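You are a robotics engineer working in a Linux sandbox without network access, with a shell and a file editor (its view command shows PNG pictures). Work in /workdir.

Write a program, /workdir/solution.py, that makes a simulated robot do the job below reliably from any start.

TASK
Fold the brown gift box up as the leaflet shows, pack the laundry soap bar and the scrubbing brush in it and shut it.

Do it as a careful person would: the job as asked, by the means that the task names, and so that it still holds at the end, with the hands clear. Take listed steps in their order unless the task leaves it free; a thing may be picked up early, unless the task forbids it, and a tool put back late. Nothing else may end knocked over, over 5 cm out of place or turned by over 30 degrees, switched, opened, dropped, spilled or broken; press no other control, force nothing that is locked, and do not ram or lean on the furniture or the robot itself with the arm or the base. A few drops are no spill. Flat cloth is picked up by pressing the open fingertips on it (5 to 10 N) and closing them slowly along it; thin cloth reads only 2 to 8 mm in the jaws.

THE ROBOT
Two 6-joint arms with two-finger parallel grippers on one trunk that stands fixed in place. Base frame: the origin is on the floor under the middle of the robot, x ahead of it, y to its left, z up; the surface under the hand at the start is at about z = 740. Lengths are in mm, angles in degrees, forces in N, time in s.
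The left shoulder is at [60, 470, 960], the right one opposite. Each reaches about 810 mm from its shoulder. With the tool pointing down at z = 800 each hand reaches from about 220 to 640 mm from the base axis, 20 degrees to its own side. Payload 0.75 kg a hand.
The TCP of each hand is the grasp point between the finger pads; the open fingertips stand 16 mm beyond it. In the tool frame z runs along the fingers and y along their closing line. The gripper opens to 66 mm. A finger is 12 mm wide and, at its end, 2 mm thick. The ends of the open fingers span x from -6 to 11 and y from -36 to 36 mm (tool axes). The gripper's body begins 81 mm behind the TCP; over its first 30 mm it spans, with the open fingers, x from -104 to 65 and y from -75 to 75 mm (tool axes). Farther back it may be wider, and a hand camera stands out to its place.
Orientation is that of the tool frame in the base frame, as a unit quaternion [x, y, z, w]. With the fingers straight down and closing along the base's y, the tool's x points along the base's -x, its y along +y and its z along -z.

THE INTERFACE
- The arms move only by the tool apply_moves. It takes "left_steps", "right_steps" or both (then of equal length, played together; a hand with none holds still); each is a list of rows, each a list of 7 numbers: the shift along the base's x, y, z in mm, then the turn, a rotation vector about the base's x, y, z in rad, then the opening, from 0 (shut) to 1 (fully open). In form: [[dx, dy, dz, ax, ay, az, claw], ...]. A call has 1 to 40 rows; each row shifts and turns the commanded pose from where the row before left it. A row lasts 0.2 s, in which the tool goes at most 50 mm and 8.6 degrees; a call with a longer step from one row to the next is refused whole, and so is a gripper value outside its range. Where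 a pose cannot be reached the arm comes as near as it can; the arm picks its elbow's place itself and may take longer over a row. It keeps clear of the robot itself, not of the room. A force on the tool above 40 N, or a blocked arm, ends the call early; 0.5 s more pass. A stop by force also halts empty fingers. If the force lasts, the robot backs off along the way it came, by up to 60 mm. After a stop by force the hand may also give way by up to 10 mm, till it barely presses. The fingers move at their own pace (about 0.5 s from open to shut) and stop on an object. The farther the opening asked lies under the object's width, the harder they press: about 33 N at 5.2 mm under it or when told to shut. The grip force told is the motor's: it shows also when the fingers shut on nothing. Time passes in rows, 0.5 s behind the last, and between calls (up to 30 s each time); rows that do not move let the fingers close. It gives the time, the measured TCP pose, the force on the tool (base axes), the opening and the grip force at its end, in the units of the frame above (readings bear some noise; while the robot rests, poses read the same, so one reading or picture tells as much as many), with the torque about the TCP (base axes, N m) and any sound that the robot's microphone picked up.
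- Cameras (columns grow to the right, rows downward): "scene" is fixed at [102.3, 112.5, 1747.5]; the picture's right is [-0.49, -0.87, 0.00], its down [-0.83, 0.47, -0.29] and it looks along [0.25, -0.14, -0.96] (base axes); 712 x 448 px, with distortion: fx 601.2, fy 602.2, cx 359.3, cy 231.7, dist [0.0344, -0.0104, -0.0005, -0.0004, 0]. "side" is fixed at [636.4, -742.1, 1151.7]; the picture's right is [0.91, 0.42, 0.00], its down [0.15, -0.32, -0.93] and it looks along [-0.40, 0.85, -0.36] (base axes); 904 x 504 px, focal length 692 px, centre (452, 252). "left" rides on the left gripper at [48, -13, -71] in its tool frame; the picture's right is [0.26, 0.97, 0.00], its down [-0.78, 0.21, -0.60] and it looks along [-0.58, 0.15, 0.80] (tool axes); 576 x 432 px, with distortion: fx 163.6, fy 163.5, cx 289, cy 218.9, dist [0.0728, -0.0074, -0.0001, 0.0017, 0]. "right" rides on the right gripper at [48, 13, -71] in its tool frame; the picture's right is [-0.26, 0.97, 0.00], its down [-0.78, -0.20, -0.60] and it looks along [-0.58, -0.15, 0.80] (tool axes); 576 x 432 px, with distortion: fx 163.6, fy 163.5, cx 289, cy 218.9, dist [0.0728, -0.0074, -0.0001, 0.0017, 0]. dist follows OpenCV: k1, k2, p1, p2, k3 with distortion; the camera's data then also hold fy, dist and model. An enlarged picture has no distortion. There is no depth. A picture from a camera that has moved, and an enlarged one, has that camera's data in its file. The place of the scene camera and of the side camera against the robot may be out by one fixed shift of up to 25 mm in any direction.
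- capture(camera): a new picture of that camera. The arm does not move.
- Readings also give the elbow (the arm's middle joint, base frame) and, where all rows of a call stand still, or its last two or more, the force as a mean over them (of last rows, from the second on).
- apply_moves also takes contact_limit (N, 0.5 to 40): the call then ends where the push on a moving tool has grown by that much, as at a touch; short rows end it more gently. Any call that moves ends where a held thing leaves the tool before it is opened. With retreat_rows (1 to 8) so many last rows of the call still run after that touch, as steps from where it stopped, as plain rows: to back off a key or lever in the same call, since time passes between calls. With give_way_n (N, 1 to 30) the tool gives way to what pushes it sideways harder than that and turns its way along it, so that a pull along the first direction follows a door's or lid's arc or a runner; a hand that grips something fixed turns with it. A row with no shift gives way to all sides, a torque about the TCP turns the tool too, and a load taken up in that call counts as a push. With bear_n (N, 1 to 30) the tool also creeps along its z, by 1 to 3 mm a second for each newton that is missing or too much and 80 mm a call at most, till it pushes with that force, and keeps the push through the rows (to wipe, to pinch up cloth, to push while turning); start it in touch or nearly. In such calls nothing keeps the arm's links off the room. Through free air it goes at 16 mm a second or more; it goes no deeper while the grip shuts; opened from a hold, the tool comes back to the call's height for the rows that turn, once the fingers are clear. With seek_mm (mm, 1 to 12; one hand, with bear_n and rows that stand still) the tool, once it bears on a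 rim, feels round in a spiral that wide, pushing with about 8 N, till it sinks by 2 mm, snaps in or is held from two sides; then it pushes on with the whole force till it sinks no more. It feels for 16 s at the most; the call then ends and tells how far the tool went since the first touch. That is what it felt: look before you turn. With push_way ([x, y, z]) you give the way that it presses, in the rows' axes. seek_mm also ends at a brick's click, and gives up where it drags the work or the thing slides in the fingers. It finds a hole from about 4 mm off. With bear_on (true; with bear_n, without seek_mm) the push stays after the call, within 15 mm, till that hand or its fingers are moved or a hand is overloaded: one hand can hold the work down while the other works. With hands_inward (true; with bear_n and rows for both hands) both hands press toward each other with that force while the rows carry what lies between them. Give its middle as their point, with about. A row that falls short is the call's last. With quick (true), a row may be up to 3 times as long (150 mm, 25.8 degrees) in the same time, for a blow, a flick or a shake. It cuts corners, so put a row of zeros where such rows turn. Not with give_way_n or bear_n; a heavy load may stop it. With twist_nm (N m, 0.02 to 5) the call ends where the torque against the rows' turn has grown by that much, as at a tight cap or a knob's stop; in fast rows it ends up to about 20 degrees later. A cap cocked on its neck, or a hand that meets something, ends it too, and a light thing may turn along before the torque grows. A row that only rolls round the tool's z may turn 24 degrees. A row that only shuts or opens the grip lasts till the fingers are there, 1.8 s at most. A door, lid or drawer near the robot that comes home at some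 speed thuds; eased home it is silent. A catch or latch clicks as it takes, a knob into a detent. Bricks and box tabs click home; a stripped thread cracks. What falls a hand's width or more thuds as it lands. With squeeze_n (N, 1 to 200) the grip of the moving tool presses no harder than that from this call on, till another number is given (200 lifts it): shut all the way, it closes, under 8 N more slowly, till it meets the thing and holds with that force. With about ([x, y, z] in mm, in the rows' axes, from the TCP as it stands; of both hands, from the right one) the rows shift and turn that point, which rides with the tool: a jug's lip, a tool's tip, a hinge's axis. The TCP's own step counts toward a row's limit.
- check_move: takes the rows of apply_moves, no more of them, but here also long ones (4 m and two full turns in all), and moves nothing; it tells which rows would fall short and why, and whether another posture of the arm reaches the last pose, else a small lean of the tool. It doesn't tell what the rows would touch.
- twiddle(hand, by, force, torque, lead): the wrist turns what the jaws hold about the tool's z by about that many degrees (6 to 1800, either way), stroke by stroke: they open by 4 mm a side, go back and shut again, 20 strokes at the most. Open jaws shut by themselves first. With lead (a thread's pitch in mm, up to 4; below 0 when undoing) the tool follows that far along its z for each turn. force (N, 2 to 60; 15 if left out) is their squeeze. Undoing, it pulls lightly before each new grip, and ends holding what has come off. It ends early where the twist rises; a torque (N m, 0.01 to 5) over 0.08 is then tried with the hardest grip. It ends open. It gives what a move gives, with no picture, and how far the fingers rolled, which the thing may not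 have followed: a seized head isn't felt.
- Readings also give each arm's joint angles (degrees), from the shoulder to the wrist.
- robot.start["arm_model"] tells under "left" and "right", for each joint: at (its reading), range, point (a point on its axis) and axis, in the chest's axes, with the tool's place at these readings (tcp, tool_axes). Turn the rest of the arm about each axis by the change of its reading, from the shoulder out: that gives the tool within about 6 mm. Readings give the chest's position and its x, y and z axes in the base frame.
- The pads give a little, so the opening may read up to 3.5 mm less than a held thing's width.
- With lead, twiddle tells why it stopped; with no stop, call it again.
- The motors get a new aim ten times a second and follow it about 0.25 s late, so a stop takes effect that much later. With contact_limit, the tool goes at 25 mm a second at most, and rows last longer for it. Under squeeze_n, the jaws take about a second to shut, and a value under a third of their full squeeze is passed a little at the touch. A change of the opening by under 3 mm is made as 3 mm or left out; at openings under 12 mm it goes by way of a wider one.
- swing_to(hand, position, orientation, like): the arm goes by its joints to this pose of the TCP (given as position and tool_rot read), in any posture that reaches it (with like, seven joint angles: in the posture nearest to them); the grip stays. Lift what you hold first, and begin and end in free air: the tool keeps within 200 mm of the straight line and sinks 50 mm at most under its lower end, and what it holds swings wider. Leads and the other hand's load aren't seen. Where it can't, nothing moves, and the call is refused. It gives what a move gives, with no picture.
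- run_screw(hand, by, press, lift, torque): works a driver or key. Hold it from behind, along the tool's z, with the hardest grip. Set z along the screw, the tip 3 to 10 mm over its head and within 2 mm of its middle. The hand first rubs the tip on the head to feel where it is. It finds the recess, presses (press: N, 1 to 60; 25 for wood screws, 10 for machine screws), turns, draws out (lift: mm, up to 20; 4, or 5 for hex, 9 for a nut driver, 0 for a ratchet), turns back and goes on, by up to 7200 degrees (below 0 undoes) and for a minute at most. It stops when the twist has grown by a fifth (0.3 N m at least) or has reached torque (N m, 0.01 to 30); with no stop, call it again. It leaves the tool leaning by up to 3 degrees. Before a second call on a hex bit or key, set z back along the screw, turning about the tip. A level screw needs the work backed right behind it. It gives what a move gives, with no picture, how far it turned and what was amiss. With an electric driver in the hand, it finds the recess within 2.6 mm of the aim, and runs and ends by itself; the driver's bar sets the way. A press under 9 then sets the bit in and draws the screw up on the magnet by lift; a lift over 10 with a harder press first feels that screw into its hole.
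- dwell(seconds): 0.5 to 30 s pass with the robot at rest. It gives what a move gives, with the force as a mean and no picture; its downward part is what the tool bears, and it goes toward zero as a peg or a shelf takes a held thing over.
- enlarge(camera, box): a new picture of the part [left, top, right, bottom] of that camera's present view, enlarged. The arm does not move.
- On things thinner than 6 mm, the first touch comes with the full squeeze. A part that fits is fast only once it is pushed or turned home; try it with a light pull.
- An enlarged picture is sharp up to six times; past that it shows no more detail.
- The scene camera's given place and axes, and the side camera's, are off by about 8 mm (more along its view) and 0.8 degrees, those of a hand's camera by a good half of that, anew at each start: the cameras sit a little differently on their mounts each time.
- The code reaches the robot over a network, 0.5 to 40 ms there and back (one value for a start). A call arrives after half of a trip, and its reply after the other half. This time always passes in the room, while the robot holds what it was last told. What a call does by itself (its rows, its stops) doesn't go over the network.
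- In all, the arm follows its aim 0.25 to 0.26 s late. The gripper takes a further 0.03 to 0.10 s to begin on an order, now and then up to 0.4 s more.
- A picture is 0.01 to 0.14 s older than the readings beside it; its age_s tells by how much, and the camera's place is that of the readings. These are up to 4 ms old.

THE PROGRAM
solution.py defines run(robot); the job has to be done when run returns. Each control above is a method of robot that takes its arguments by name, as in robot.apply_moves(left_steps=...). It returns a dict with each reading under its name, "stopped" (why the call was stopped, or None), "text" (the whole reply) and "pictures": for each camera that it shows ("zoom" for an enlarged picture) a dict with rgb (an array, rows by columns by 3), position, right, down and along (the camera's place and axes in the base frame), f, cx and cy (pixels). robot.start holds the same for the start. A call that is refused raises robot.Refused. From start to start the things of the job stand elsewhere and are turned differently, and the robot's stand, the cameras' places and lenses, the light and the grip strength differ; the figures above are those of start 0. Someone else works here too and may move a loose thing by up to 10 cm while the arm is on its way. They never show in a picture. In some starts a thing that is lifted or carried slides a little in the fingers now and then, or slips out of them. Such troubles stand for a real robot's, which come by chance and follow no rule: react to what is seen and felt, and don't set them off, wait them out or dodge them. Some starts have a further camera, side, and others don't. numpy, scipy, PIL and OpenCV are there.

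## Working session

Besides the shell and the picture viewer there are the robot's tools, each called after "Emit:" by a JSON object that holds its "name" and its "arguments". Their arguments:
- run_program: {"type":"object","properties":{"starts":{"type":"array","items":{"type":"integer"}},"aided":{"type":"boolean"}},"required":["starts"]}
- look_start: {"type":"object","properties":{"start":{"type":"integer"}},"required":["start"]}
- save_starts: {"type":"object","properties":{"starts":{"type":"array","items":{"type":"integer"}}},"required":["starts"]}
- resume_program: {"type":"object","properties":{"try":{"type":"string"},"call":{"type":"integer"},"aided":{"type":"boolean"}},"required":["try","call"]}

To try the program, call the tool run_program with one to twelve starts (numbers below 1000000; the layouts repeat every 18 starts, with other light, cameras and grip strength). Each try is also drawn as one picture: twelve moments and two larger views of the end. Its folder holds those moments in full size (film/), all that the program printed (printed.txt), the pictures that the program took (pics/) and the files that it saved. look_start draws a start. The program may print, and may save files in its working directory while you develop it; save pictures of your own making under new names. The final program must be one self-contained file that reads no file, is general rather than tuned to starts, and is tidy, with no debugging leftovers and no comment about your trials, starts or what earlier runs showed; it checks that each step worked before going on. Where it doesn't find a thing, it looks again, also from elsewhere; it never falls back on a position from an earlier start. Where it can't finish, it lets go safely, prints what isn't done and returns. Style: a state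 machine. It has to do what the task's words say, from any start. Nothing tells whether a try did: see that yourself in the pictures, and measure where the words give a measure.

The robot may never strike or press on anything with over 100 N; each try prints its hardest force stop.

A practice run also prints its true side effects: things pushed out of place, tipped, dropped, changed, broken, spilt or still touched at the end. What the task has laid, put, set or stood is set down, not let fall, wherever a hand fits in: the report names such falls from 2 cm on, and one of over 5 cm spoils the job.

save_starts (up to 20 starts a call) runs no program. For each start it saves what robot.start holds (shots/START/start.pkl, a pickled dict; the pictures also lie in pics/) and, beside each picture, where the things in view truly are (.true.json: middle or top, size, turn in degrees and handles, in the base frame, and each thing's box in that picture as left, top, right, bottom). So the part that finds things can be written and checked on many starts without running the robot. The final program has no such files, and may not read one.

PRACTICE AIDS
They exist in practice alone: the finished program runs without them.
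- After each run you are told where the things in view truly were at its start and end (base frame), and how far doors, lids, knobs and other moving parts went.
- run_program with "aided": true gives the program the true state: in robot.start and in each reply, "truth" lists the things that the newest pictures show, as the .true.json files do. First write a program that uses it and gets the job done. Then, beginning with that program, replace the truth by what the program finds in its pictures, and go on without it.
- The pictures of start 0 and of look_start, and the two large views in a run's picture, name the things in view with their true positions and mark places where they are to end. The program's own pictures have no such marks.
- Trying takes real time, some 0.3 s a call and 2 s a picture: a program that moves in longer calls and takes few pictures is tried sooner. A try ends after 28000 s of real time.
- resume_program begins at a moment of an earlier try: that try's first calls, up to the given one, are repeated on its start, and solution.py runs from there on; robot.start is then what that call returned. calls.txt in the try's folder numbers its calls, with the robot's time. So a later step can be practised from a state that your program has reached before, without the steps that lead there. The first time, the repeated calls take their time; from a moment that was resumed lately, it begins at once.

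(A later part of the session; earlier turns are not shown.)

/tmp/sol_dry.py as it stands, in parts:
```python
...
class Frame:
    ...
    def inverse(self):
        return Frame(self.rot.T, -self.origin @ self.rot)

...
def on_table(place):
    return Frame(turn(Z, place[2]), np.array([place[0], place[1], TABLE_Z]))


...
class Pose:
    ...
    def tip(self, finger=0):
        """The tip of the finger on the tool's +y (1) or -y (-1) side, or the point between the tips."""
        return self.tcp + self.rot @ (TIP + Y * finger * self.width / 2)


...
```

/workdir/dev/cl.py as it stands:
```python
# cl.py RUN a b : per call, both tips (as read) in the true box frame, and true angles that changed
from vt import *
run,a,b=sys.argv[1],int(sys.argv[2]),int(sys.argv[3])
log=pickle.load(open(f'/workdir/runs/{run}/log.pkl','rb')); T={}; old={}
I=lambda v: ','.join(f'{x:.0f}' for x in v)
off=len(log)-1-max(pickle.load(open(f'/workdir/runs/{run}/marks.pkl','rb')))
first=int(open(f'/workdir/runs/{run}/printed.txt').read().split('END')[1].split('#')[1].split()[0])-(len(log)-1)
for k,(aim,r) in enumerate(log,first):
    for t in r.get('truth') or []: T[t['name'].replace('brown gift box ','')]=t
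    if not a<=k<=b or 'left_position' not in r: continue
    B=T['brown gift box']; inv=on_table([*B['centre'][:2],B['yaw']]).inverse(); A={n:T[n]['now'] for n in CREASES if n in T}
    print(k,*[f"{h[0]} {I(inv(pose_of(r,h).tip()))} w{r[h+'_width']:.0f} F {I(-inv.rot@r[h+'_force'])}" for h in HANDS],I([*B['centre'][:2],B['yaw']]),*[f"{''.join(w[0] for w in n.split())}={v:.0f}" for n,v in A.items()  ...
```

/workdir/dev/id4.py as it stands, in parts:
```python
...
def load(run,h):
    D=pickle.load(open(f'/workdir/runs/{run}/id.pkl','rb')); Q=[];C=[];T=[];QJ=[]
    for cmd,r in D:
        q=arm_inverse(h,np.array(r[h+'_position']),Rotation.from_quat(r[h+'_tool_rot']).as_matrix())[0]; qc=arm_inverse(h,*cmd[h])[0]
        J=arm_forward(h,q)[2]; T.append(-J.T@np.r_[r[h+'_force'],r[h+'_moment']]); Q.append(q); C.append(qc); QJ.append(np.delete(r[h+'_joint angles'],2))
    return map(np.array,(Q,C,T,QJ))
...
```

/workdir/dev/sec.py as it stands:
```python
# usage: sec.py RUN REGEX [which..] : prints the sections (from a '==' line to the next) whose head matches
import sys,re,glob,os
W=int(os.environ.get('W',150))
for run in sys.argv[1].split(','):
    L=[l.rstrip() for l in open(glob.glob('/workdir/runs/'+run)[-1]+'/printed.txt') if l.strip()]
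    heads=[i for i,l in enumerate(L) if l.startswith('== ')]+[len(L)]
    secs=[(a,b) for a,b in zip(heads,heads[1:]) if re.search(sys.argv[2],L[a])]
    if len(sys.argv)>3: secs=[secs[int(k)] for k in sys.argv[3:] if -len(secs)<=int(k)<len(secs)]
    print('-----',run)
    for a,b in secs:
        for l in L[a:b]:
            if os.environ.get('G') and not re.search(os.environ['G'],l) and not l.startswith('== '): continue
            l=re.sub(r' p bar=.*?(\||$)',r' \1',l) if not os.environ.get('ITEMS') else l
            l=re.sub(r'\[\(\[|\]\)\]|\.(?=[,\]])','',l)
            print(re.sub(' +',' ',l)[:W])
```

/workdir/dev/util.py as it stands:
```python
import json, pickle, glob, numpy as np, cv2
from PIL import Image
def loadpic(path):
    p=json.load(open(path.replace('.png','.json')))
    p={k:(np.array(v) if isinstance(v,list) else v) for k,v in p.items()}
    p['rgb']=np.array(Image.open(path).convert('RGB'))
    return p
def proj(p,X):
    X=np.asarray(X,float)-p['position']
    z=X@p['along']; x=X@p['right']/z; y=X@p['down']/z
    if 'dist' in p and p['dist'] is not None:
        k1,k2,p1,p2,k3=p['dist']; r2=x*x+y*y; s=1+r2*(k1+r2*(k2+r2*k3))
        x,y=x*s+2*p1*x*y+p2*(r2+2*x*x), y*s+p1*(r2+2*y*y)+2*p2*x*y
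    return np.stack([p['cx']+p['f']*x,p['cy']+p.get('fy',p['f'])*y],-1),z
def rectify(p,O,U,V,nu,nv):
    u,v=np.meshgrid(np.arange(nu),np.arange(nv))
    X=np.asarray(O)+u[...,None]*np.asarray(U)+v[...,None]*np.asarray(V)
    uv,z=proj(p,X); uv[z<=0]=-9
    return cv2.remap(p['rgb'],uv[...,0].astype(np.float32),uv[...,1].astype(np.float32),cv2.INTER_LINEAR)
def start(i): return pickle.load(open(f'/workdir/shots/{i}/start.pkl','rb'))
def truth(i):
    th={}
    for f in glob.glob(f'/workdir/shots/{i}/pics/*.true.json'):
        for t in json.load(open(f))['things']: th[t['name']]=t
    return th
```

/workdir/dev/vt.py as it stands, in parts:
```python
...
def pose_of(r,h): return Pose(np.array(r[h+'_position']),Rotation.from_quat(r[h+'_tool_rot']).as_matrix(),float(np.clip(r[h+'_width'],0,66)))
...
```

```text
truly, parts that move: brown gift box left side turns from 90 (shut) to 0 (open) degrees: 0 at the start, 0 to 160.6 on the way, 90.7 at the end; brown gift box left front ear turns from 90 (shut) to 0 (open) degrees: -0 at the start, -75.7 to 172 on the way, 89.6 at the end; brown gift box left back ear turns from 90 (shut) to 0 (open) degrees: 0 at the start, -75.7 to 172 on the way, 89.5 at the end; brown gift box front wall turns from 90 (shut) to 0 (open) degrees: -0 at the start, -0.1 to 90.6 on the way, 89.5 at the end; brown gift box back wall turns from 90 (shut) to 0 (open) degrees: -0 at the start, -1.6 to 90.4 on the way, 87.9 at the end; brown gift box wall top turns from 90 (shut) to 0 (open) degrees: -0 at the start, -0 to 98.4 on the way, 92 at the end; brown gift box inner wall turns from 90 (shut) to 0 (open) degrees: -0 at the start, -0.1 to 110.8 on the way, 87.3 at the end; brown gift box left lid wing turns from 90 (shut) to 0 (open) degrees: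 0 at the start, 0 to 172 on the way, 94 at the end

start 106: the program ran to its end; ended at 1060 s after 790 calls; force stops 0; side effects: none; picture: runs/083_start106/film.png
truly, at the start (base frame, mm): brown gift box middle [358.0, 32.0, 741.0], turned 1.0 degrees; laundry soap bar middle [393.0, -266.0, 754.0], turned 144.0 degrees; brown gift box inside top [358.0, 34.0, 743.0], turned 1.0 degrees; scrubbing brush middle [552.0, -363.0, 755.0], turned 79.0 degrees; brown gift box inner wall middle [362.0, -137.0, 741.0], turned to -0.0 degrees (shut 90.0, open 0.0); brown gift box left side middle [237.0, 29.0, 741.0], turned to -0.0 degrees (shut 90.0, open 0.0); brown gift box left front ear middle [240.0, -74.0, 741.0], turned to -0.0 degrees (shut 90.0, open 0.0); brown gift box front wall middle [360.0, -73.0, 741.0], turned to -0.0 degrees (shut 90.0, open 0.0); brown gift box wall top middle [361.0, -105.0, 741.0], turned to -0.0 degrees (shut 90.0, open 0.0); brown gift box left back ear middle [235.0, 131.0, 741.0], turned to 0.0 degrees (shut 90.0, open 0.0); brown gift box back wall middle [355.0, 137.0, 741.0], turned to -0.0 degrees (shut 90.0, open 0.0); brown gift box right front ear middle [480.0, -68.0, 741.0], turned to -0.0 degrees (shut 90.0, open 0.0); brown gift box right side middle [478.0, 35.0, 741.0], turned to -0.0 degrees (shut 90.0, open 0.0); brown gift box right back ear middle [475.0, 138.0, 741.0], turned to 0.0 degrees (shut 90.0, open 0.0); brown gift box left lid wing middle [244.0, 238.0, 741.0], turned to 0.0 degrees (shut 90.0, open 0.0); brown gift box lid middle [352.0, 237.0, 741.0], turned to 0.0 degrees (shut 90.0, open 0.0)
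truly, at the end (base frame, mm): brown gift box middle [379.0, 2.0, 741.0], turned -38.0 degrees; laundry soap bar middle [415.0, -6.0, 757.0], turned -129.0 degrees; brown gift box inside top [380.0, 3.0, 743.0], turned -38.0 degrees; scrubbing brush middle [361.0, 31.0, 758.0], turned -127.0 degrees; brown gift box wall top middle [333.0, -56.0, 799.0], turned to 88.7 degrees (shut 90.0, open 0.0); brown gift box left lid wing middle [314.0, 59.0, 773.0], turned to 91.7 degrees (shut 90.0, open 0.0); brown gift box left side middle [308.0, 58.0, 770.0], turned to 91.3 degrees (shut 90.0, open 0.0); brown gift box left back ear middle [377.0, 97.0, 769.0], turned to 89.5 degrees (shut 90.0, open 0.0); brown gift box front wall middle [331.0, -58.0, 770.0], turned to 89.5 degrees (shut 90.0, open 0.0); brown gift box inner wall middle [336.0, -53.0, 771.0], turned to 90.5 degrees (shut 90.0, open 0.0); brown gift box right front ear middle [381.0, -94.0, 769.0], turned to 89.6 degrees (shut 90.0, open 0.0); brown gift box lid flap middle [338.0, -49.0, 768.0], turned to 85.1 degrees (shut 90.0, open 0.0); brown gift box left front ear middle [285.0, -18.0, 769.0], turned to 89.6 degrees (shut 90.0, open 0.0); brown gift box lid middle [383.0, 7.0, 795.0], turned to 94.7 degrees (shut 90.0, open 0.0); brown gift box back wall middle [427.0, 62.0, 770.0], turned to 87.9 degrees (shut 90.0, open 0.0); brown gift box right lid wing middle [448.0, -47.0, 773.0], turned to 95.5 degrees (shut 90.0, open 0.0)
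truly, parts that move: brown gift box inner wall turns from 90 (shut) to 0 (open) degrees: -0 at the start, -0 to 110.7 on the way, 90.5 at the end; brown gift box left side turns from 90 (shut) to 0 (open) degrees: -0 at the start, -0 to 161.1 on the way, 91.3 at the end; brown gift box left front ear turns from 90 (shut) to 0 (open) degrees: -0 at the start, -76.9 to 172 on the way, 89.6 at the end; brown gift box front wall turns from 90 (shut) to 0 (open) degrees: -0 at the start, -0.2 to 90.6 on the way, 89.5 at the end; brown gift box wall top turns from 90 (shut) to 0 (open) degrees: -0 at the start, -0.5 to 91.4 on the way, 88.7 at the end; brown gift box left back ear turns from 90 (shut) to 0 (open) degrees: 0 at the start, -78 to 172 on the way, 89.5 at the end; brown gift box back wall turns from 90 (shut) to 0 (open) degrees: -0 at the start, -1.4 to 90.4 on the way, 87.9 at the end; brown gift box right front ear turns from 90 (shut) to 0 (open) degrees: -0 at the start, -70.3 to 172 on the way, 89.6 at the end
```

```bash
cd /workdir; cp -r src src_bak_083; for d in runs/083_start*; do echo "$d $(grep -cE 'folded, packed' $d/printed.txt)"; awk '/^== /{s=$2" "$3" "$4} /TROUBLE|Not done/{print "    " s " :: " $0}' $d/printed.txt | cut -c1-210; done
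```

```text
runs/083_start100 1
runs/083_start101 1
runs/083_start102 1
runs/083_start103 1
    Nick left side ::    TROUBLE stopped in row 3 (left hand): the force on the tool passed its limit at 40 N (the readings are from after the  t=52 #44 (281,197,-167) ls=9
runs/083_start104 1
    SeatTabs tabs left ::    TROUBLE what the finger pressed on gave way t=748 #566 (412,102,-163) wt=93
runs/083_start106 1
runs/083_start107 1
runs/083_start109 1
    Nick right side ::    TROUBLE stopped in row 3 (left hand): the force on the tool passed its limit at 40 N (the readings are from after the  t=92 #79 (352,105,32) rs=9
    RollOver inner wall ::    TROUBLE the finger found nothing to press on t=620 #468 (411,78,-179) wt=70 iw=109 bw=0.0
runs/083_start117 1
    Transfer soap bar ::    TROUBLE the soap bar has been moved t=12 #10 (405,123,78) 
    Fold left side ::    TROUBLE stopped in row 2 (left hand): the force on the tool passed its limit at 40 N (the readings are from after the  t=202 #183 (410,134,80) ls=139 lfe=-5.4 lbe=-6.2
    Fetch brush right ::    TROUBLE the finger has slipped off the brush t=1009 #762 (395,34,-139)  brush=674,-194,762,129,85
    Pack brush right ::    TROUBLE the brush has been moved t=1040 #783 (405,-1,-180) 
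runs/083_start92 1
    Transfer soap bar ::    TROUBLE stopped in row 10 (right hand): the held thing left the tool; the commanded pose is now the measured one t=68 #52 (441,229,59)  p bar=620,-185,754,174,0
    Transfer soap bar ::    TROUBLE the soap bar is not between the fingers t=77 #60 (441,229,59) 
runs/083_start93 1
    Nick right side ::    TROUBLE stopped in row 3 (left hand): the force on the tool passed its limit at 40 N (the readings are from after the  t=128 #85 (337,92,4) rs=8.1
    Nick right lid ::    TROUBLE stopped in row 3 (right hand): the force on the tool passed its limit at 41 N (the readings are from after the t=928 #671 (337,-123,-55) rlw=6.1
runs/083_start97 1
    Pack soap bar ::    TROUBLE the soap bar has been moved t=1066 #791 (444,-2,-31) 
```

```bash
cd /workdir && W=150 python3 dev/sec.py 083_start104 SeatTabs | head -20; W=150 G='glance|pinch|pressed|TROUBLE|done|==' python3 dev/sec.py 083_start109 RollOver | head -30; grep -A32 '== Fetch brush' runs/083_start117/printed.txt | sed 's/fw=.*rlw=[0-9?]*//' | cut -c1-170 | head -60
```

```text
----- 083_start104
== SeatTabs tabs left cost 0.7 z 0,0,-10 tip -25,-71,61 anchor 55,120,3 -1,-2,-10
 glance err 2,-1,1
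 glance err 2,-4,0 rfe-4
 TROUBLE what the finger pressed on gave way t=748 #566 (412,102,-163) wt=93
 done t=759 #574 (409,101,-163) fw=90 wt=93 iw=86 ls=91 lfe=90 lbe=89 llw=0.7? rs=90 rfe=90 rbe=88 | err 1,-1,1 iw+4 rfe-5
== SeatTabs tabs left cost 0.7 z 0,0,-10 tip 0,-71,61 anchor 25,120,3 -1,-2,-10
 glance err 1,-1,1 iw+4 rfe-5
 glance err 1,-2,0 iw+4 rfe-5
 pressed tip -2,-70,59 F 1,-1,-27 A 23,119,3 F -1,-1,-21 t=772 #588 (410,103,-162) fw=90 rfe=91
 rocked tip -2,-70,59 F -1,2,-27 A 23,119,2 F -0,-0,-20 t=776 #593 (410,103,-162) rfe=90
 done t=783 #599 (411,104,-162) fw=90 wt=93 iw=86 ls=91 lfe=90 lbe=89 llw=0.7? rs=90 rfe=90 rbe=88 | err 1,-1,-0 iw+4 rfe-5
#### LID_EDGES t=783 #599 (411,104,-162) fw=90 wt=93 iw=86 ls=91 lfe=90 lbe=89 llw=0.7? rs=90 rfe=90 rbe=88 
----- 083_start109
== RollOver inner wall left cost 2.7 z 2,4,-9 tip -51,-194,51 anchor -55,120,3 -1,-2,-10
 glance err -3,-4,-0 iw-4
 glance err -3,-4,0 iw-4
 pinch 21.8 tip -51,-80,17 F -1,-5,-1 A -56,117,5 F 1,-1,-22 t=597 #450 (398,65,179) fw=89 wt=88 iw=75 lfe=90
 pinch 18.5 tip -51,-80,19 F -2,-4,-2 A -56,117,5 F 1,-1,-23 t=598 #451 (398,65,179^1) wt=81 iw=87 bw=1.3
 pinch 17.2 tip -51,-80,19 F 4,-8,0 A -56,117,5 F 2,-2,-21 t=598 #452 (398,65,179^1) wt=78 iw=92
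 pinch 12.5 tip -52,-80,19 F 0,-5,1 A -56,117,5 F 3,-0,-21 t=599 #453 (398,65,179^1) wt=70 iw=104
 pinch 8.6 tip -53,-80,19 F -6,-4,3 A -56,117,5 F 1,0,-23 t=600 #454 (399,66,179^1) iw=110
 glance err -10,-17,-1 lfe+5
 TROUBLE the finger found nothing to press on t=620 #468 (411,78,-179) wt=70 iw=109 bw=0.0
 done t=630 #476 (407,78,-177) fw=90 wt=70 iw=109 ls=90? lfe=90 lbe=91 rs=90 rfe=90 rbe=93 | err -3,-3,-0 wt-52 iw+39 lfe+5
== RollOver inner wall left cost 2.8 z 1,5,-8 tip -50,-62,70 anchor -55,120,3 -2,-1,-10
 glance err -3,-3,-0 wt-52 iw+39 lfe+5
 glance err -3,-3,0 wt-52 iw+40 lfe+5
 pinch 8.2 tip -56,-80,15 F -0,-4,0 A -55,120,5 F -1,-5,-22 t=654 #497 (407,81,-177) fw=90 wt=71 iw=109
 glance err -3,-4,-0 lfe+5
 pressed tip -56,-81,14 F 3,-3,-4 A 69,-73,64 F 4,6,-21 t=664 #509 (406,82,-177) wt=76 iw=104
 done t=682 #524 (406,82,-177) fw=90 wt=86 iw=93 ls=89? lfe=90 lbe=91 rs=90 rfe=90 rbe=93 | err -3,-4,-0 wt+4 lfe+5 rfe-5
== Fetch brush right cost 5.8 z -7,0,-7 tip -89,394,31
   spot 700,-180,123 true 696,-181,755,119
   drag tip -68,389,35 F 5,-3,-15 A -181,-345,310 F 1,-1,2 t=1008 #761 (395,34,-139)  brush=697,-182,755,121,0
   TROUBLE the finger has slipped off the brush t=1009 #762 (395,34,-139)  brush=674,-194,762,129,85
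   done t=1017 #768 (395,34,-139)  p bar=378,8,757,-50,0 brush=676,-193,762,132,85 | err 8,2,-0 lfe+8 rfe-6
== Move to 413,0,180 cpu 150
== Carry box left cost 0.0 z 0,0,-10 tip 0,-73,37
   glance err 7,2,-0 lfe+9 rfe-6
   carried tip -32,-23,38 F -0,-2,-1 A 362,287,309 F 2,-1,4 t=1032 #776 (405,-1,-180^1) wt=90 iw=90
   done t=1036 #781 (405,-1,-180)  p bar=375,-10,757,-91,0 brush=676,-193,762,132,85 | err 8,2,0 lfe+9 rfe-6
== Pack brush right cost 1.8 z -2,-2,-9 tip -33,5,16
   spot 684,-196,129 true 676,-193,762,132
   TROUBLE the brush has been moved t=1040 #783 (405,-1,-180) 
   done t=1047 #789 (405,-1,-180)  p bar=375,-10,757,-91,0 brush=676,-193,762,132,85 | err 8,2,0 lfe+8 rfe-6
== Fetch brush right cost 2.0 z -4,-2,-9 tip -262,190,31
   spot 692,-188,129 true 676,-193,762,132
   drag tip -266,191,44 F 1,5,-18 A 96,-416,310 F -0,-1,3 t=1062 #798 (405,-1,-180)  brush=674,-201,762,132,90
   drag tip -260,212,44 F 8,8,-17 A 96,-416,310 F 0,-1,3 t=1063 #799 (405,-1,-180)  brush=668,-222,762,131,90
   drag tip -250,231,44 F 8,6,-16 A 96,-416,310 F 0,-1,3 t=1064 #800 (405,-1,-180)  brush=658,-241,762,131,90
   drag tip -240,247,44 F 8,5,-14 A 96,-416,310 F 1,0,3 t=1065 #801 (405,-1,-180)  brush=648,-256,762,131,90
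   drag tip -230,261,44 F 7,6,-15 A 96,-416,310 F 1,-1,3 t=1066 #802 (405,-1,-180)  brush=639,-271,762,131,90
   done t=1074 #807 (405,-1,-180)  p bar=375,-10,757,-91,0 brush=638,-271,762,131,90 | err 8,2,0 lfe+8 rfe-6 rlw-4
== Fetch brush right cost 0.6 z -5,0,-9 tip -240,278,31
   spot 652,-268,135 true 638,-271,762,131
   drag tip -241,260,41 F 4,-6,-24 A 97,-413,309 F 2,-1,3 t=1084 #815 (405,-1,-180)  brush=631,-254,762,132,85
   drag tip -221,225,42 F 9,1,-11 A 97,-413,309 F 1,-0,3 t=1086 #816 (405,-1,-180)  brush=612,-220,762,133,85
   drag tip -213,214,42 F 6,-1,-10 A 97,-413,309 F 1,-0,3 t=1086 #817 (405,-1,-180)  brush=604,-209,762,133,85
   done t=1091 #822 (405,-1,-180)  p bar=375,-10,757,-91,0 brush=604,-209,762,133,85 | err 8,2,0 lfe+8 rfe-6 rlw-4
== Move to 435,0,351 cpu 156
== Carry box left cost 0.7 z 2,0,-10 tip 0,-73,37
   glance err 8,2,0 lfe+8 rfe-6
   carried tip 49,37,36 F -3,4,-2 A 101,417,306 F 1,1,3 t=1110 #828 (418,-1,-60^1) wt=88 iw=92
   done t=1114 #833 (418,0,-60)  p bar=441,-22,757,29,0 brush=604,-209,762,133,85 | err 9,0,0 lfe+8 rfe-5
== Carry box left cost 0.0 z 0,0,-10 tip -90,0,37
   glance err 9,0,0 lfe+8 rfe-5
   carried tip -52,-64,39 F -1,0,-1 A 303,-308,308 F -0,-0,3 t=1128 #841 (432,-5,-9^1) ls=89
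   done t=1134 #846 (432,-5,-9)  p bar=462,-1,757,79,0 brush=604,-209,762,133,85 | err 8,3,-0 lfe+8 rfe-5
== Pack brush right cost 2.1 z -1,4,-9 tip -33,5,16
   spot 616,-204,129 true 604,-209,762,133
   sure 0.70 of 270 tip 206,-171,48 F -1,-0,-2 A -192,393,310 F -1,0,3 t=1140 #851 (432,-5,-9) 
   gripped 30.5 tip 207,-171,9 F -8,-6,-4 A -192,393,310 F -1,0,3 t=1144 #853 (432,-5,-9)  brush=609,-205,763,128,94
   glance err 8,2,-0 lfe+8 rfe-5
   done t=1170 #866 (432,-5,-9)  p bar=462,-1,757,80,0 brush=400,9,765,-100,85 | err 8,2,-0 lfe+8 rfe-5
#### SHUT t=1170 #866 (432,-5,-9)  p bar=462,-1,757,80,0 brush=400,9,765,-100,85 cpu 159
== ShutLid lid left cost 1.2 z -0,-6,-8 tip -0,294,56 anchor 0,-71,61 -1,6,-8
   glance err 8,2,-0 lfe+7 rfe-5
   glance err 8,1,-1 lfe+6 rfe-6
   over tip 1,3,138 F 6,-4,-2 A -1,-68,65 F 1,2,-16 t=1187 #876 (432,-5,-9) fw=90 bw=90 l=45 lfe=91
   down tip 1,-10,108 F 6,-3,-3 A -1,-128,104 F -0,-1,4 t=1191 #878 (432,-5,-9) fw=90 l=61 lfe=90
   glance err 8,1,-0 lfe+7 rfe-5
   poised 152 tip 1,-10,108 F 4,-4,-2 A 0,-112,90 F -5,-5,2 t=1193 #882 (432,-5,-9) 
   lag -0,1,-1 / 2,-2,4 tip -1,-9,103 F -6,4,-0 A 1,-96,80 F 4,6,-0 t=1194 #883 (432,-5,-9) l=64 lf=63
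   lag -2,0,-0 / 1,-0,2 tip 0,-11,105 F -2,-1,0 A 2,-86,72 F 3,6,-0 t=1195 #884 (433,-6,-9) l=63 lf=81
   lag -1,2,1 / 0,-0,1 tip 0,-11,106 F 4,-6,-3 A 2,-77,68 F 4,9,2 t=1196 #885 (433,-6,-9) lf=93
   lag -0,-1,-1 / 1,1,0 tip -0,-12,107 F 4,-7,-5 A 1,-65,68 F 3,7,2 t=1197 #886 (432,-8,-9) lf=110
```

```bash
cd /workdir/dev && python3 cl.py 083_start104 552 567 | cut -c1-150; python3 cl.py 083_start109 458 468 | cut -c1-150;
```

```text
552 l -27,-70,129 w0 F -4,5,1 r 54,112,12 w0 F 2,2,-3 411,101,-163 fw=90 wt=92 iw=87 bw=0 l=-0 lf=0 ls=91 lfe=90 lbe=89 llw=1 rs=90 rfe=90 rbe=88 rlw=
553 l -26,-70,129 w0 F -3,5,0 r 55,112,4 w0 F -3,-1,-9 412,102,-163
554 l -26,-70,129 w0 F -4,5,1 r 55,112,4 w0 F 1,0,-18 412,102,-163
555 l -26,-70,129 w0 F -3,6,0 r 55,112,3 w0 F 3,2,-21 412,102,-163
556 l -26,-70,129 w0 F -4,6,0 r 55,112,3 w0 F -1,-1,-23 412,102,-163
558 l -24,-65,69 w0 F 0,-0,-3 r 55,112,3 w0 F -2,-1,-23 412,102,-163
559 l -26,-62,59 w0 F -3,5,-2 r 55,112,3 w0 F -2,-1,-23 412,102,-163
560 l -26,-62,55 w0 F -1,-1,-2 r 55,112,3 w0 F -2,-2,-24 412,102,-163
561 l -25,-62,53 w0 F -1,2,-8 r 55,112,3 w0 F -2,-1,-21 412,102,-163
562 l -25,-61,50 w0 F 4,-4,-17 r 55,112,3 w0 F -1,-1,-21 412,102,-163
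563 l -24,-60,49 w0 F -0,-1,-21 r 55,112,3 w0 F -2,-2,-21 412,102,-163
564 l -24,-58,47 w0 F 2,-3,-21 r 55,112,3 w0 F -2,-0,-21 412,102,-163
565 l -23,-57,45 w0 F 1,-1,-23 r 55,112,3 w0 F -1,-2,-22 412,102,-163
566 l -24,-56,45 w0 F -0,0,4 r 55,112,3 w0 F -4,-2,-26 412,102,-163
567 l -26,-52,46 w14 F -3,4,-2 r 57,112,3 w0 F -3,-2,-23 412,103,-162
458 l -50,-72,16 w8 F 3,-2,2 r 87,-51,124 w0 F -4,-7,-0 411,77,-179 fw=90 wt=72 iw=108 bw=1 l=0 lf=-0 ls=90 lfe=90 lbe=91 llw=1 rs=90 rfe=90 rbe=93 rl
459 l -50,-72,16 w8 F 3,-3,1 r 75,-49,124 w0 F 3,9,1 411,77,-179
461 l -50,-72,16 w8 F 3,-2,1 r 67,-52,67 w0 F -4,-8,-1 411,77,-179
462 l -50,-72,16 w8 F 3,-2,1 r 68,-51,56 w0 F 1,1,-2 411,77,-179
463 l -50,-72,16 w8 F 3,-2,1 r 69,-50,49 w0 F -4,-8,-1 411,77,-179
464 l -50,-72,16 w8 F 3,-2,1 r 69,-49,45 w0 F -3,-7,-1 411,77,-179
465 l -50,-72,16 w8 F 3,-2,1 r 69,-50,42 w0 F -4,-8,-2 411,77,-179
466 l -50,-72,16 w8 F 3,-3,2 r 68,-52,41 w0 F 1,1,-4 411,77,-179
467 l -49,-53,17 w62 F -7,6,-2 r 69,-50,39 w0 F 0,1,-2 411,78,-179 wt=70 iw=109 bw=0
468 l -50,-53,89 w62 F 0,-0,3 r 69,-50,39 w0 F 1,2,-2 411,78,-179
```

```bash
cd /workdir && for d in runs/07[1-7]_start* runs/08[13]_start*; do awk -v d=${d#runs/} '/^== /{if(on)print d, h, "|", sp, "|", first, "|", last; on=0} /^== Fetch/{on=1; h=$3" "$(NF-5)" "$(NF-4)" z"$(NF-2); first="";last="";sp=""} on&&/spot/{sp=$2" true "$4} on&&/(drag|TROUBLE)/{ if(match($0,/(brush|bar)=[-0-9,]*$/)){ last=substr($0,RSTART); if(first=="")first=last} if($0~/TROUBLE/) last=last" TROUBLE"} ' $d/printed.txt; done | cut -c1-200
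```

```text
071_start19 brush cost 1.2 z5,0,-9 | 604,-104,123 true 595,-108,755,-58 | brush=575,-106,755,-58,0 | brush=535,-102,755,-58,0
071_start27 brush cost 3.0 z-6,0,-8 | 712,-180,108 true 705,-179,755,109 |  |  TROUBLE
071_start27 brush cost 3.1 z-7,0,-7 | 712,-180,111 true 705,-179,755,109 | brush=691,-188,755,110,0 | brush=615,-255,755,110,0
071_start37 brush cost 1.0 z5,0,-9 | 596,-108,123 true 595,-108,755,-58 | brush=606,-127,755,-59,0 | brush=619,-226,755,-60,0
071_start45 brush cost 2.7 z5,3,-8 | 704,-184,117 true 696,-181,755,119 | brush=685,-179,755,118,0 | brush=581,-177,755,118,0
073_start38 soap cost 0.9 z4,-2,-9 | 584,-76,165 true 592,-75,754,164 |  | 
073_start50 soap cost 1.3 z4,2,-9 | 612,-104,81 true 611,-104,754,79 |  | 
073_start50 brush cost 1.6 z-0,-6,-8 | 544,80,39 true 538,77,755,39 | brush=537,48,755,39,0 | brush=522,-21,755,39,0
074_start38 soap cost 0.9 z4,-2,-9 | 592,-80,162 true 592,-75,754,164 |  | 
074_start55 brush cost 1.1 z5,0,-9 | 600,-104,123 true 595,-108,755,-58 | brush=610,-138,755,-59,0 | brush=626,-262,755,-59,0
074_start63 brush cost 3.7 z-6,4,-7 | None true 696,-182,755,119 |  |  TROUBLE
074_start63 brush cost 3.3 z-6,4,-7 | None true 696,-182,755,119 |  |  TROUBLE
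074_start63 brush cost 3.3 z-6,4,-7 | None true 696,-182,755,119 |  |  TROUBLE
074_start63 brush cost 3.1 z-5,3,-8 | 704,-172,123 true 696,-182,755,119 | brush=683,-182,755,119,0 | brush=661,-177,755,119,0
075_start56 soap cost 1.1 z4,-2,-9 | 596,-76,165 true 592,-75,754,164 |  | 
075_start63 brush cost 2.8 z6,4,-7 | 708,-180,123 true 696,-182,755,119 | brush=693,-176,769,119,17 | brush=676,-159,789,134,79
075_start63 brush cost 3.1 z6,4,-7 | 712,-152,-174 true 676,-159,789,134 |  |  TROUBLE
075_start63 brush cost 2.8 z6,4,-7 | 716,-156,180 true 676,-159,789,134 | brush=731,-207,756,142,0 | brush=726,-203,755,142,0
075_start63 brush cost 3.4 z6,4,-7 | 740,-204,144 true 726,-203,755,142 | brush=727,-203,755,142,0 | brush=706,-225,762,134,85
075_start63 brush cost 2.8 z3,5,-8 | 724,-220,138 true 706,-225,762,134 | brush=736,-202,755,127,180 | brush=736,-202,755,127,180
075_start73 brush cost 1.0 z5,0,-9 | 600,-112,123 true 595,-107,755,-58 | brush=578,-113,755,-59,0 | brush=538,-124,755,-59,0
077_start63 brush cost 3.0 z6,4,-7 | 712,-176,120 true 696,-182,755,119 | brush=679,-180,755,119,0 | brush=577,-179,755,119,0
077_start68 soap cost 1.0 z4,2,-9 | 604,-108,81 true 611,-104,754,79 |  | 
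077_start68 brush cost 0.6 z4,-2,-9 | 536,80,39 true 538,77,755,39 | brush=554,92,755,40,0 | brush=576,135,755,42,0
077_start71 brush cost 1.2 z4,-2,-9 | 608,-96,15 true 604,-97,755,-167 | brush=588,-69,755,-165,0 | brush=557,-52,755,-166,0
077_start74 soap cost 1.2 z4,-2,-9 | 592,-76,165 true 592,-75,754,164 |  | 
077_start81 brush cost 2.8 z5,3,-8 | 704,-180,123 true 696,-182,755,119 | brush=683,-177,755,119,0 | brush=581,-177,755,119,0
077_start86 soap cost 1.3 z4,2,-9 | 616,-104,78 true 611,-104,754,79 |  | 
077_start86 brush cost 0.6 z2,-4,-9 | 548,76,39 true 538,77,755,39 | brush=553,94,755,40,0 | brush=577,144,755,42,0
077_start91 brush cost 1.2 z5,0,-9 | 600,-108,123 true 595,-108,755,-58 | brush=575,-107,755,-59,0 | brush=532,-102,755,-58,0
081_start74 soap cost 3.3 z4,-2,-9 | 596,-76,165 true 592,-75,754,164 |  | 
081_start86 soap cost 3.3 z5,0,-9 | 616,-104,78 true 611,-104,754,79 |  | 
081_start86 brush cost 1.8 z-0,-6,-8 | 544,84,39 true 538,77,755,39 | brush=536,52,755,39,0 | brush=521,-18,755,38,0
081_start89 brush cost 4.5 z3,-5,-8 | 632,-48,9 true 623,-47,755,-167 | brush=601,-45,755,-168,0 | brush=559,-40,755,-166,0
081_start91 brush cost 1.2 z5,0,-9 | 600,-108,123 true 595,-108,755,-58 | brush=576,-105,755,-58,0 | brush=532,-101,755,-58,0
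083_start104 soap cost 3.2 z5,0,-9 | 608,-104,78 true 611,-104,754,79 |  | 
083_start104 brush cost 1.6 z-0,-6,-8 | 540,80,45 true 538,77,755,39 | brush=534,50,755,39,0 | brush=522,-17,755,39,0
083_start109 brush cost 0.9 z5,0,-9 | 592,-108,123 true 595,-107,755,-58 | brush=574,-103,755,-58,0 | brush=534,-99,755,-58,0
083_start117 soap cost 2.9 z5,-3,-8 | 632,-48,90 true 627,-50,754,-88 |  | 
083_start117 brush cost 5.8 z-7,0,-7 | 700,-180,123 true 696,-181,755,119 | brush=697,-182,755,121,0 | brush=674,-194,762,129,85 TROUBLE
083_start117 brush cost 2.0 z-4,-2,-9 | 692,-188,129 true 676,-193,762,132 | brush=674,-201,762,132,90 | brush=639,-271,762,131,90
083_start117 brush cost 0.6 z-5,0,-9 | 652,-268,135 true 638,-271,762,131 | brush=631,-254,762,132,85 | brush=604,-209,762,133,85
083_start92 soap cost 3.3 z4,-2,-9 | 596,-72,165 true 592,-74,754,164 |  | 
```

```bash
cd /workdir/dev && cat > g35.py <<'EOF'
from vt import *
import glob,re
for d in sorted(glob.glob('/workdir/runs/07[1-7]_start*')+glob.glob('/workdir/runs/08[13]_start*')):
    L=open(d+'/printed.txt').read().split('\n'); log=None
    for i,l in enumerate(L):
        if l.startswith('== Fetch') and re.search(r',-[78] tip',l):
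            k=[int(re.search(r'#(\d+)',x)[1]) for x in L[i+1:i+3] if 'drag' in x]
            if not k: continue
            try: log=log or pickle.load(open(d+'/log.pkl','rb'))
            except Exception: continue
            h='left' if ' left ' in l else 'right'
            if k[0]>=len(log): continue
            r=log[k[0]-6][0][h][1]; p=pose_of(log[k[0]][1],h)
            print(d[-12:],l[9:40],'aim',(r[2]*100).round(),'%.2f'%(r[2,0]/r[2,2]),'read',(p.rot[2]*100).round(),'%.2f'%(p.rot[2,0]/p.rot[2,2]))
EOF
timeout 300 python3 g35.py
```

```text
/071_start27 brush right cost 3.1 z -7,0,-7  aim [ 50.  50. -71.] -0.71 read [ 46.  52. -72.] -0.64
/071_start45 brush right cost 2.7 z 5,3,-8 t aim [ 56. -25. -79.] -0.70 read [ 60. -24. -76.] -0.78
/073_start50 brush left cost 1.6 z -0,-6,-8  aim [ 62.  -0. -79.] -0.78 read [ 63.   3. -77.] -0.82
/074_start63 brush right cost 3.1 z -5,3,-8  aim [-25.  56. -79.] 0.32 read [-30.  56. -77.] 0.39
/075_start63 brush right cost 2.8 z 6,4,-7 t aim [ 65.  28. -71.] -0.92 read [ 67.  30. -68.] -0.98
/075_start63 brush right cost 2.8 z 6,4,-7 t aim [ 65.  27. -71.] -0.92 read [ 63.  31. -71.] -0.88
/075_start63 brush right cost 3.4 z 6,4,-7 t aim [ 65. -27. -71.] -0.93 read [ 68. -24. -69.] -0.99
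/075_start63 brush right cost 2.8 z 3,5,-8 t aim [ 60. -10. -79.] -0.76 read [ 55.  -6. -83.] -0.66
/077_start63 brush right cost 3.0 z 6,4,-7 t aim [ 27. -65. -71.] -0.39 read [ 29. -66. -69.] -0.41
/077_start81 brush right cost 2.8 z 5,3,-8 t aim [ 56. -25. -79.] -0.71 read [ 60. -25. -76.] -0.78
/081_start86 brush left cost 1.8 z -0,-6,-8  aim [ 44. -44. -79.] -0.55 read [ 48. -42. -77.] -0.62
/081_start89 brush right cost 4.5 z 3,-5,-8  aim [ -9.  60. -79.] 0.12 read [-11.  61. -78.] 0.15
083_start104 brush left cost 1.6 z -0,-6,-8  aim [ 44. -43. -79.] -0.56 read [ 45. -43. -78.] -0.58
083_start117 soap bar right cost 2.9 z 5,-3, aim [ 56.  25. -79.] -0.71 read [ 54.  29. -79.] -0.69
083_start117 brush right cost 5.8 z -7,0,-7  aim [ 50.  50. -71.] -0.71 read [ 46.  54. -71.] -0.65
```

```bash
cd /workdir/dev && cat > g36.py <<'EOF'
from vt import *
run,a,b,h=sys.argv[1],int(sys.argv[2]),int(sys.argv[3]),sys.argv[4]
log=pickle.load(open(f'/workdir/runs/{run}/log.pkl','rb')); T={}
I=lambda v: ','.join(f'{x:.0f}' for x in v)
for k,(aim,r) in enumerate(log):
    for t in r.get('truth') or []: T[t['name']]=t
    if a<=k<=b and 'left_position' in r:
        B=T['scrubbing brush']; inv=on_table([*B['centre'][:2],B['yaw']]).inverse()
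        print(k,'tip',I(pose_of(r,h).tip()),'in brush',I(inv(pose_of(r,h).tip())),'F',I(-inv.rot@r[h+'_force']),I([*B['centre'],B['yaw'],B['tilt']]),'fresh' if any(t['name']=='scrubbing brush' for t in r.get('truth') or []) else '')
EOF
python3 g36.py 083_start117 752 764 right; ls ../runs/083_start117/pics | grep -E '^7[0-9][0-9]_right.png|^8[01][0-9]_right.png' | tr '\n' ' '
```

```text
753 tip 673,-236,848 in brush -37,47,108 F -2,-6,-2 696,-181,755,119,0 fresh
754 tip 676,-232,849 in brush -35,43,109 F -1,-6,-2 696,-181,755,119,0 fresh
756 tip 676,-233,848 in brush -36,43,108 F -2,-6,-2 696,-181,755,119,0 fresh
757 tip 710,-200,774 in brush -23,-2,34 F -3,-9,-2 696,-181,755,119,0 fresh
758 tip 713,-199,771 in brush -23,-3,31 F -2,-7,-6 699,-181,755,121,0 fresh
759 tip 717,-201,771 in brush -26,-5,31 F -1,-6,-7 699,-181,755,121,0 fresh
760 tip 718,-200,770 in brush -26,-6,30 F -1,-2,-13 699,-181,755,121,0 fresh
761 tip 699,-206,770 in brush -22,11,30 F 2,6,-15 697,-182,755,121,0 fresh
762 tip 666,-219,740 in brush -15,22,0 F 1,2,-2 674,-194,762,129,85 fresh
763 tip 672,-220,747 in brush -17,21,7 F -1,-2,1 676,-193,762,132,85 fresh
764 tip 654,-237,841 in brush -18,46,101 F 1,1,3 676,-193,762,132,85 fresh
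701_right.png 722_right.png 726_right.png 753_right.png 765_right.png 773_right.png 783_right.png 787_right.png 790_right.png 796_right.png 805_right.png 809_right.png 
```

```bash
cd /workdir && for s in 103 109 93; do grep -B7 'TROUBLE stopped in row 3' runs/083_start$s/printed.txt | sed 's/ A .* t=/ t=/' | cut -c1-120; echo; done; cat runs/083_start*/printed.txt | grep -E '^   bent' | sed 's/.* tip [^ ]* F \([^ ]*\) A.*/\1/' | python3 -c "
import sys,numpy as np
F=np.array([[float(x) for x in l.split(',')] for l in sys.stdin]); n=np.linalg.norm(F,axis=1); print(len(F),np.percentile(n,(5,25,50,75,90,99)),np.percentile(-F[:,2],(1,5,25,50,75,90,99)),np.percentile(np.hypot(*F.T[:2]),(50,90,99)))"
```

```text
   level out 738.96 bal -0.03 tip -154,-0,-1 F -1,1,-26 t=39 #36 (284,198,-167) 
   level out 738.96 bal -0.83 tip -154,-0,-1 F 2,-2,-27 t=40 #37 (284,198,-167) 
   pinched 59.4 tip -148,0,-1 F 6,-1,-35 t=46 #39 (284,198,-167) 
   bent 59.2 tip -148,0,5 F 3,-1,-28 t=47 #40 (284,198,-167) ls=6.0
   bent 59.0 tip -146,0,13 F 3,-3,-26 t=48 #41 (284,198,-167) ls=14
   bent 58.5 tip -144,1,20 F 1,-0,-32 t=50 #42 (284,198,-167) ls=21
   bent 58.1 tip -141,1,27 F 1,1,-26 t=51 #43 (284,198,-167) ls=28
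   TROUBLE stopped in row 3 (left hand): the force on the tool passed its limit at 40 N (the readings are from after the

   level out 740.37 bal 0.84 tip 153,0,0 F -1,-1,-25 t=79 #71 (353,105,32) 
   level out 740.43 bal -1.00 tip 154,0,0 F -4,3,-30 t=80 #72 (353,105,32) 
   pinched 59.1 tip 147,-0,1 F -3,-2,-33 t=86 #74 (353,105,32) 
   bent 58.7 tip 147,-0,7 F -4,-0,-27 t=87 #75 (353,105,32) rs=6.3
   bent 58.7 tip 146,-1,14 F -1,-5,-26 t=88 #76 (353,105,32) rs=14
   bent 58.1 tip 143,-1,22 F -1,-4,-29 t=90 #77 (353,105,32) rs=22
   bent 57.8 tip 140,-1,28 F -2,-3,-27 t=91 #78 (353,105,32) rs=29
   TROUBLE stopped in row 3 (left hand): the force on the tool passed its limit at 40 N (the readings are from after the

   level out 738.98 bal 0.75 tip 154,40,-1 F -1,0,-28 t=114 #77 (332,94,4) 
   level out 739.27 bal -1.00 tip 155,40,-1 F -5,2,-28 t=114 #78 (332,94,4) 
   pinched 59.3 tip 149,39,-1 F -7,1,-31 t=121 #80 (332,93,4) 
   bent 59.1 tip 148,39,5 F -6,-0,-26 t=122 #81 (332,93,4) rs=6.2
   bent 58.9 tip 147,39,13 F -5,0,-27 t=123 #82 (332,93,4) rs=14
   bent 58.5 tip 145,40,19 F -2,-2,-28 t=125 #83 (332,93,4) rs=21
   bent 58.1 tip 143,39,26 F -1,-3,-28 t=126 #84 (332,93,4) rs=28
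   TROUBLE stopped in row 3 (left hand): the force on the tool passed its limit at 40 N (the readings are from after the
--
   glance err -5,2,0 iw+4 rfe-6
   level out 741.22 bal 1.00 tip 146,213,1 F 1,-1,-20 t=918 #664 (337,-125,-55) 
   level out 741.06 bal 0.85 tip 146,213,1 F 0,-0,-22 t=918 #665 (337,-125,-55) 
   level out 740.74 bal 0.27 tip 146,213,1 F -0,8,-25 t=919 #666 (337,-125,-55) 
   level out 740.80 bal -0.25 tip 146,213,1 F -1,5,-26 t=920 #667 (337,-125,-55) 
   level out 740.79 bal -0.78 tip 146,212,1 F -1,12,-28 t=921 #668 (337,-125,-55) 
   pinched 55.4 tip 136,212,1 F -4,7,-29 t=927 #670 (337,-125,-55) 
   TROUBLE stopped in row 3 (right hand): the force on the tool passed its limit at 41 N (the readings are from after th

395 [20.69055086 25.0998008  26.38181192 28.08914381 29.42787794 33.30615083] [18.   20.   25.   26.   27.   29.   32.06] [4.47213595 7.61577311 9.90552524]
```

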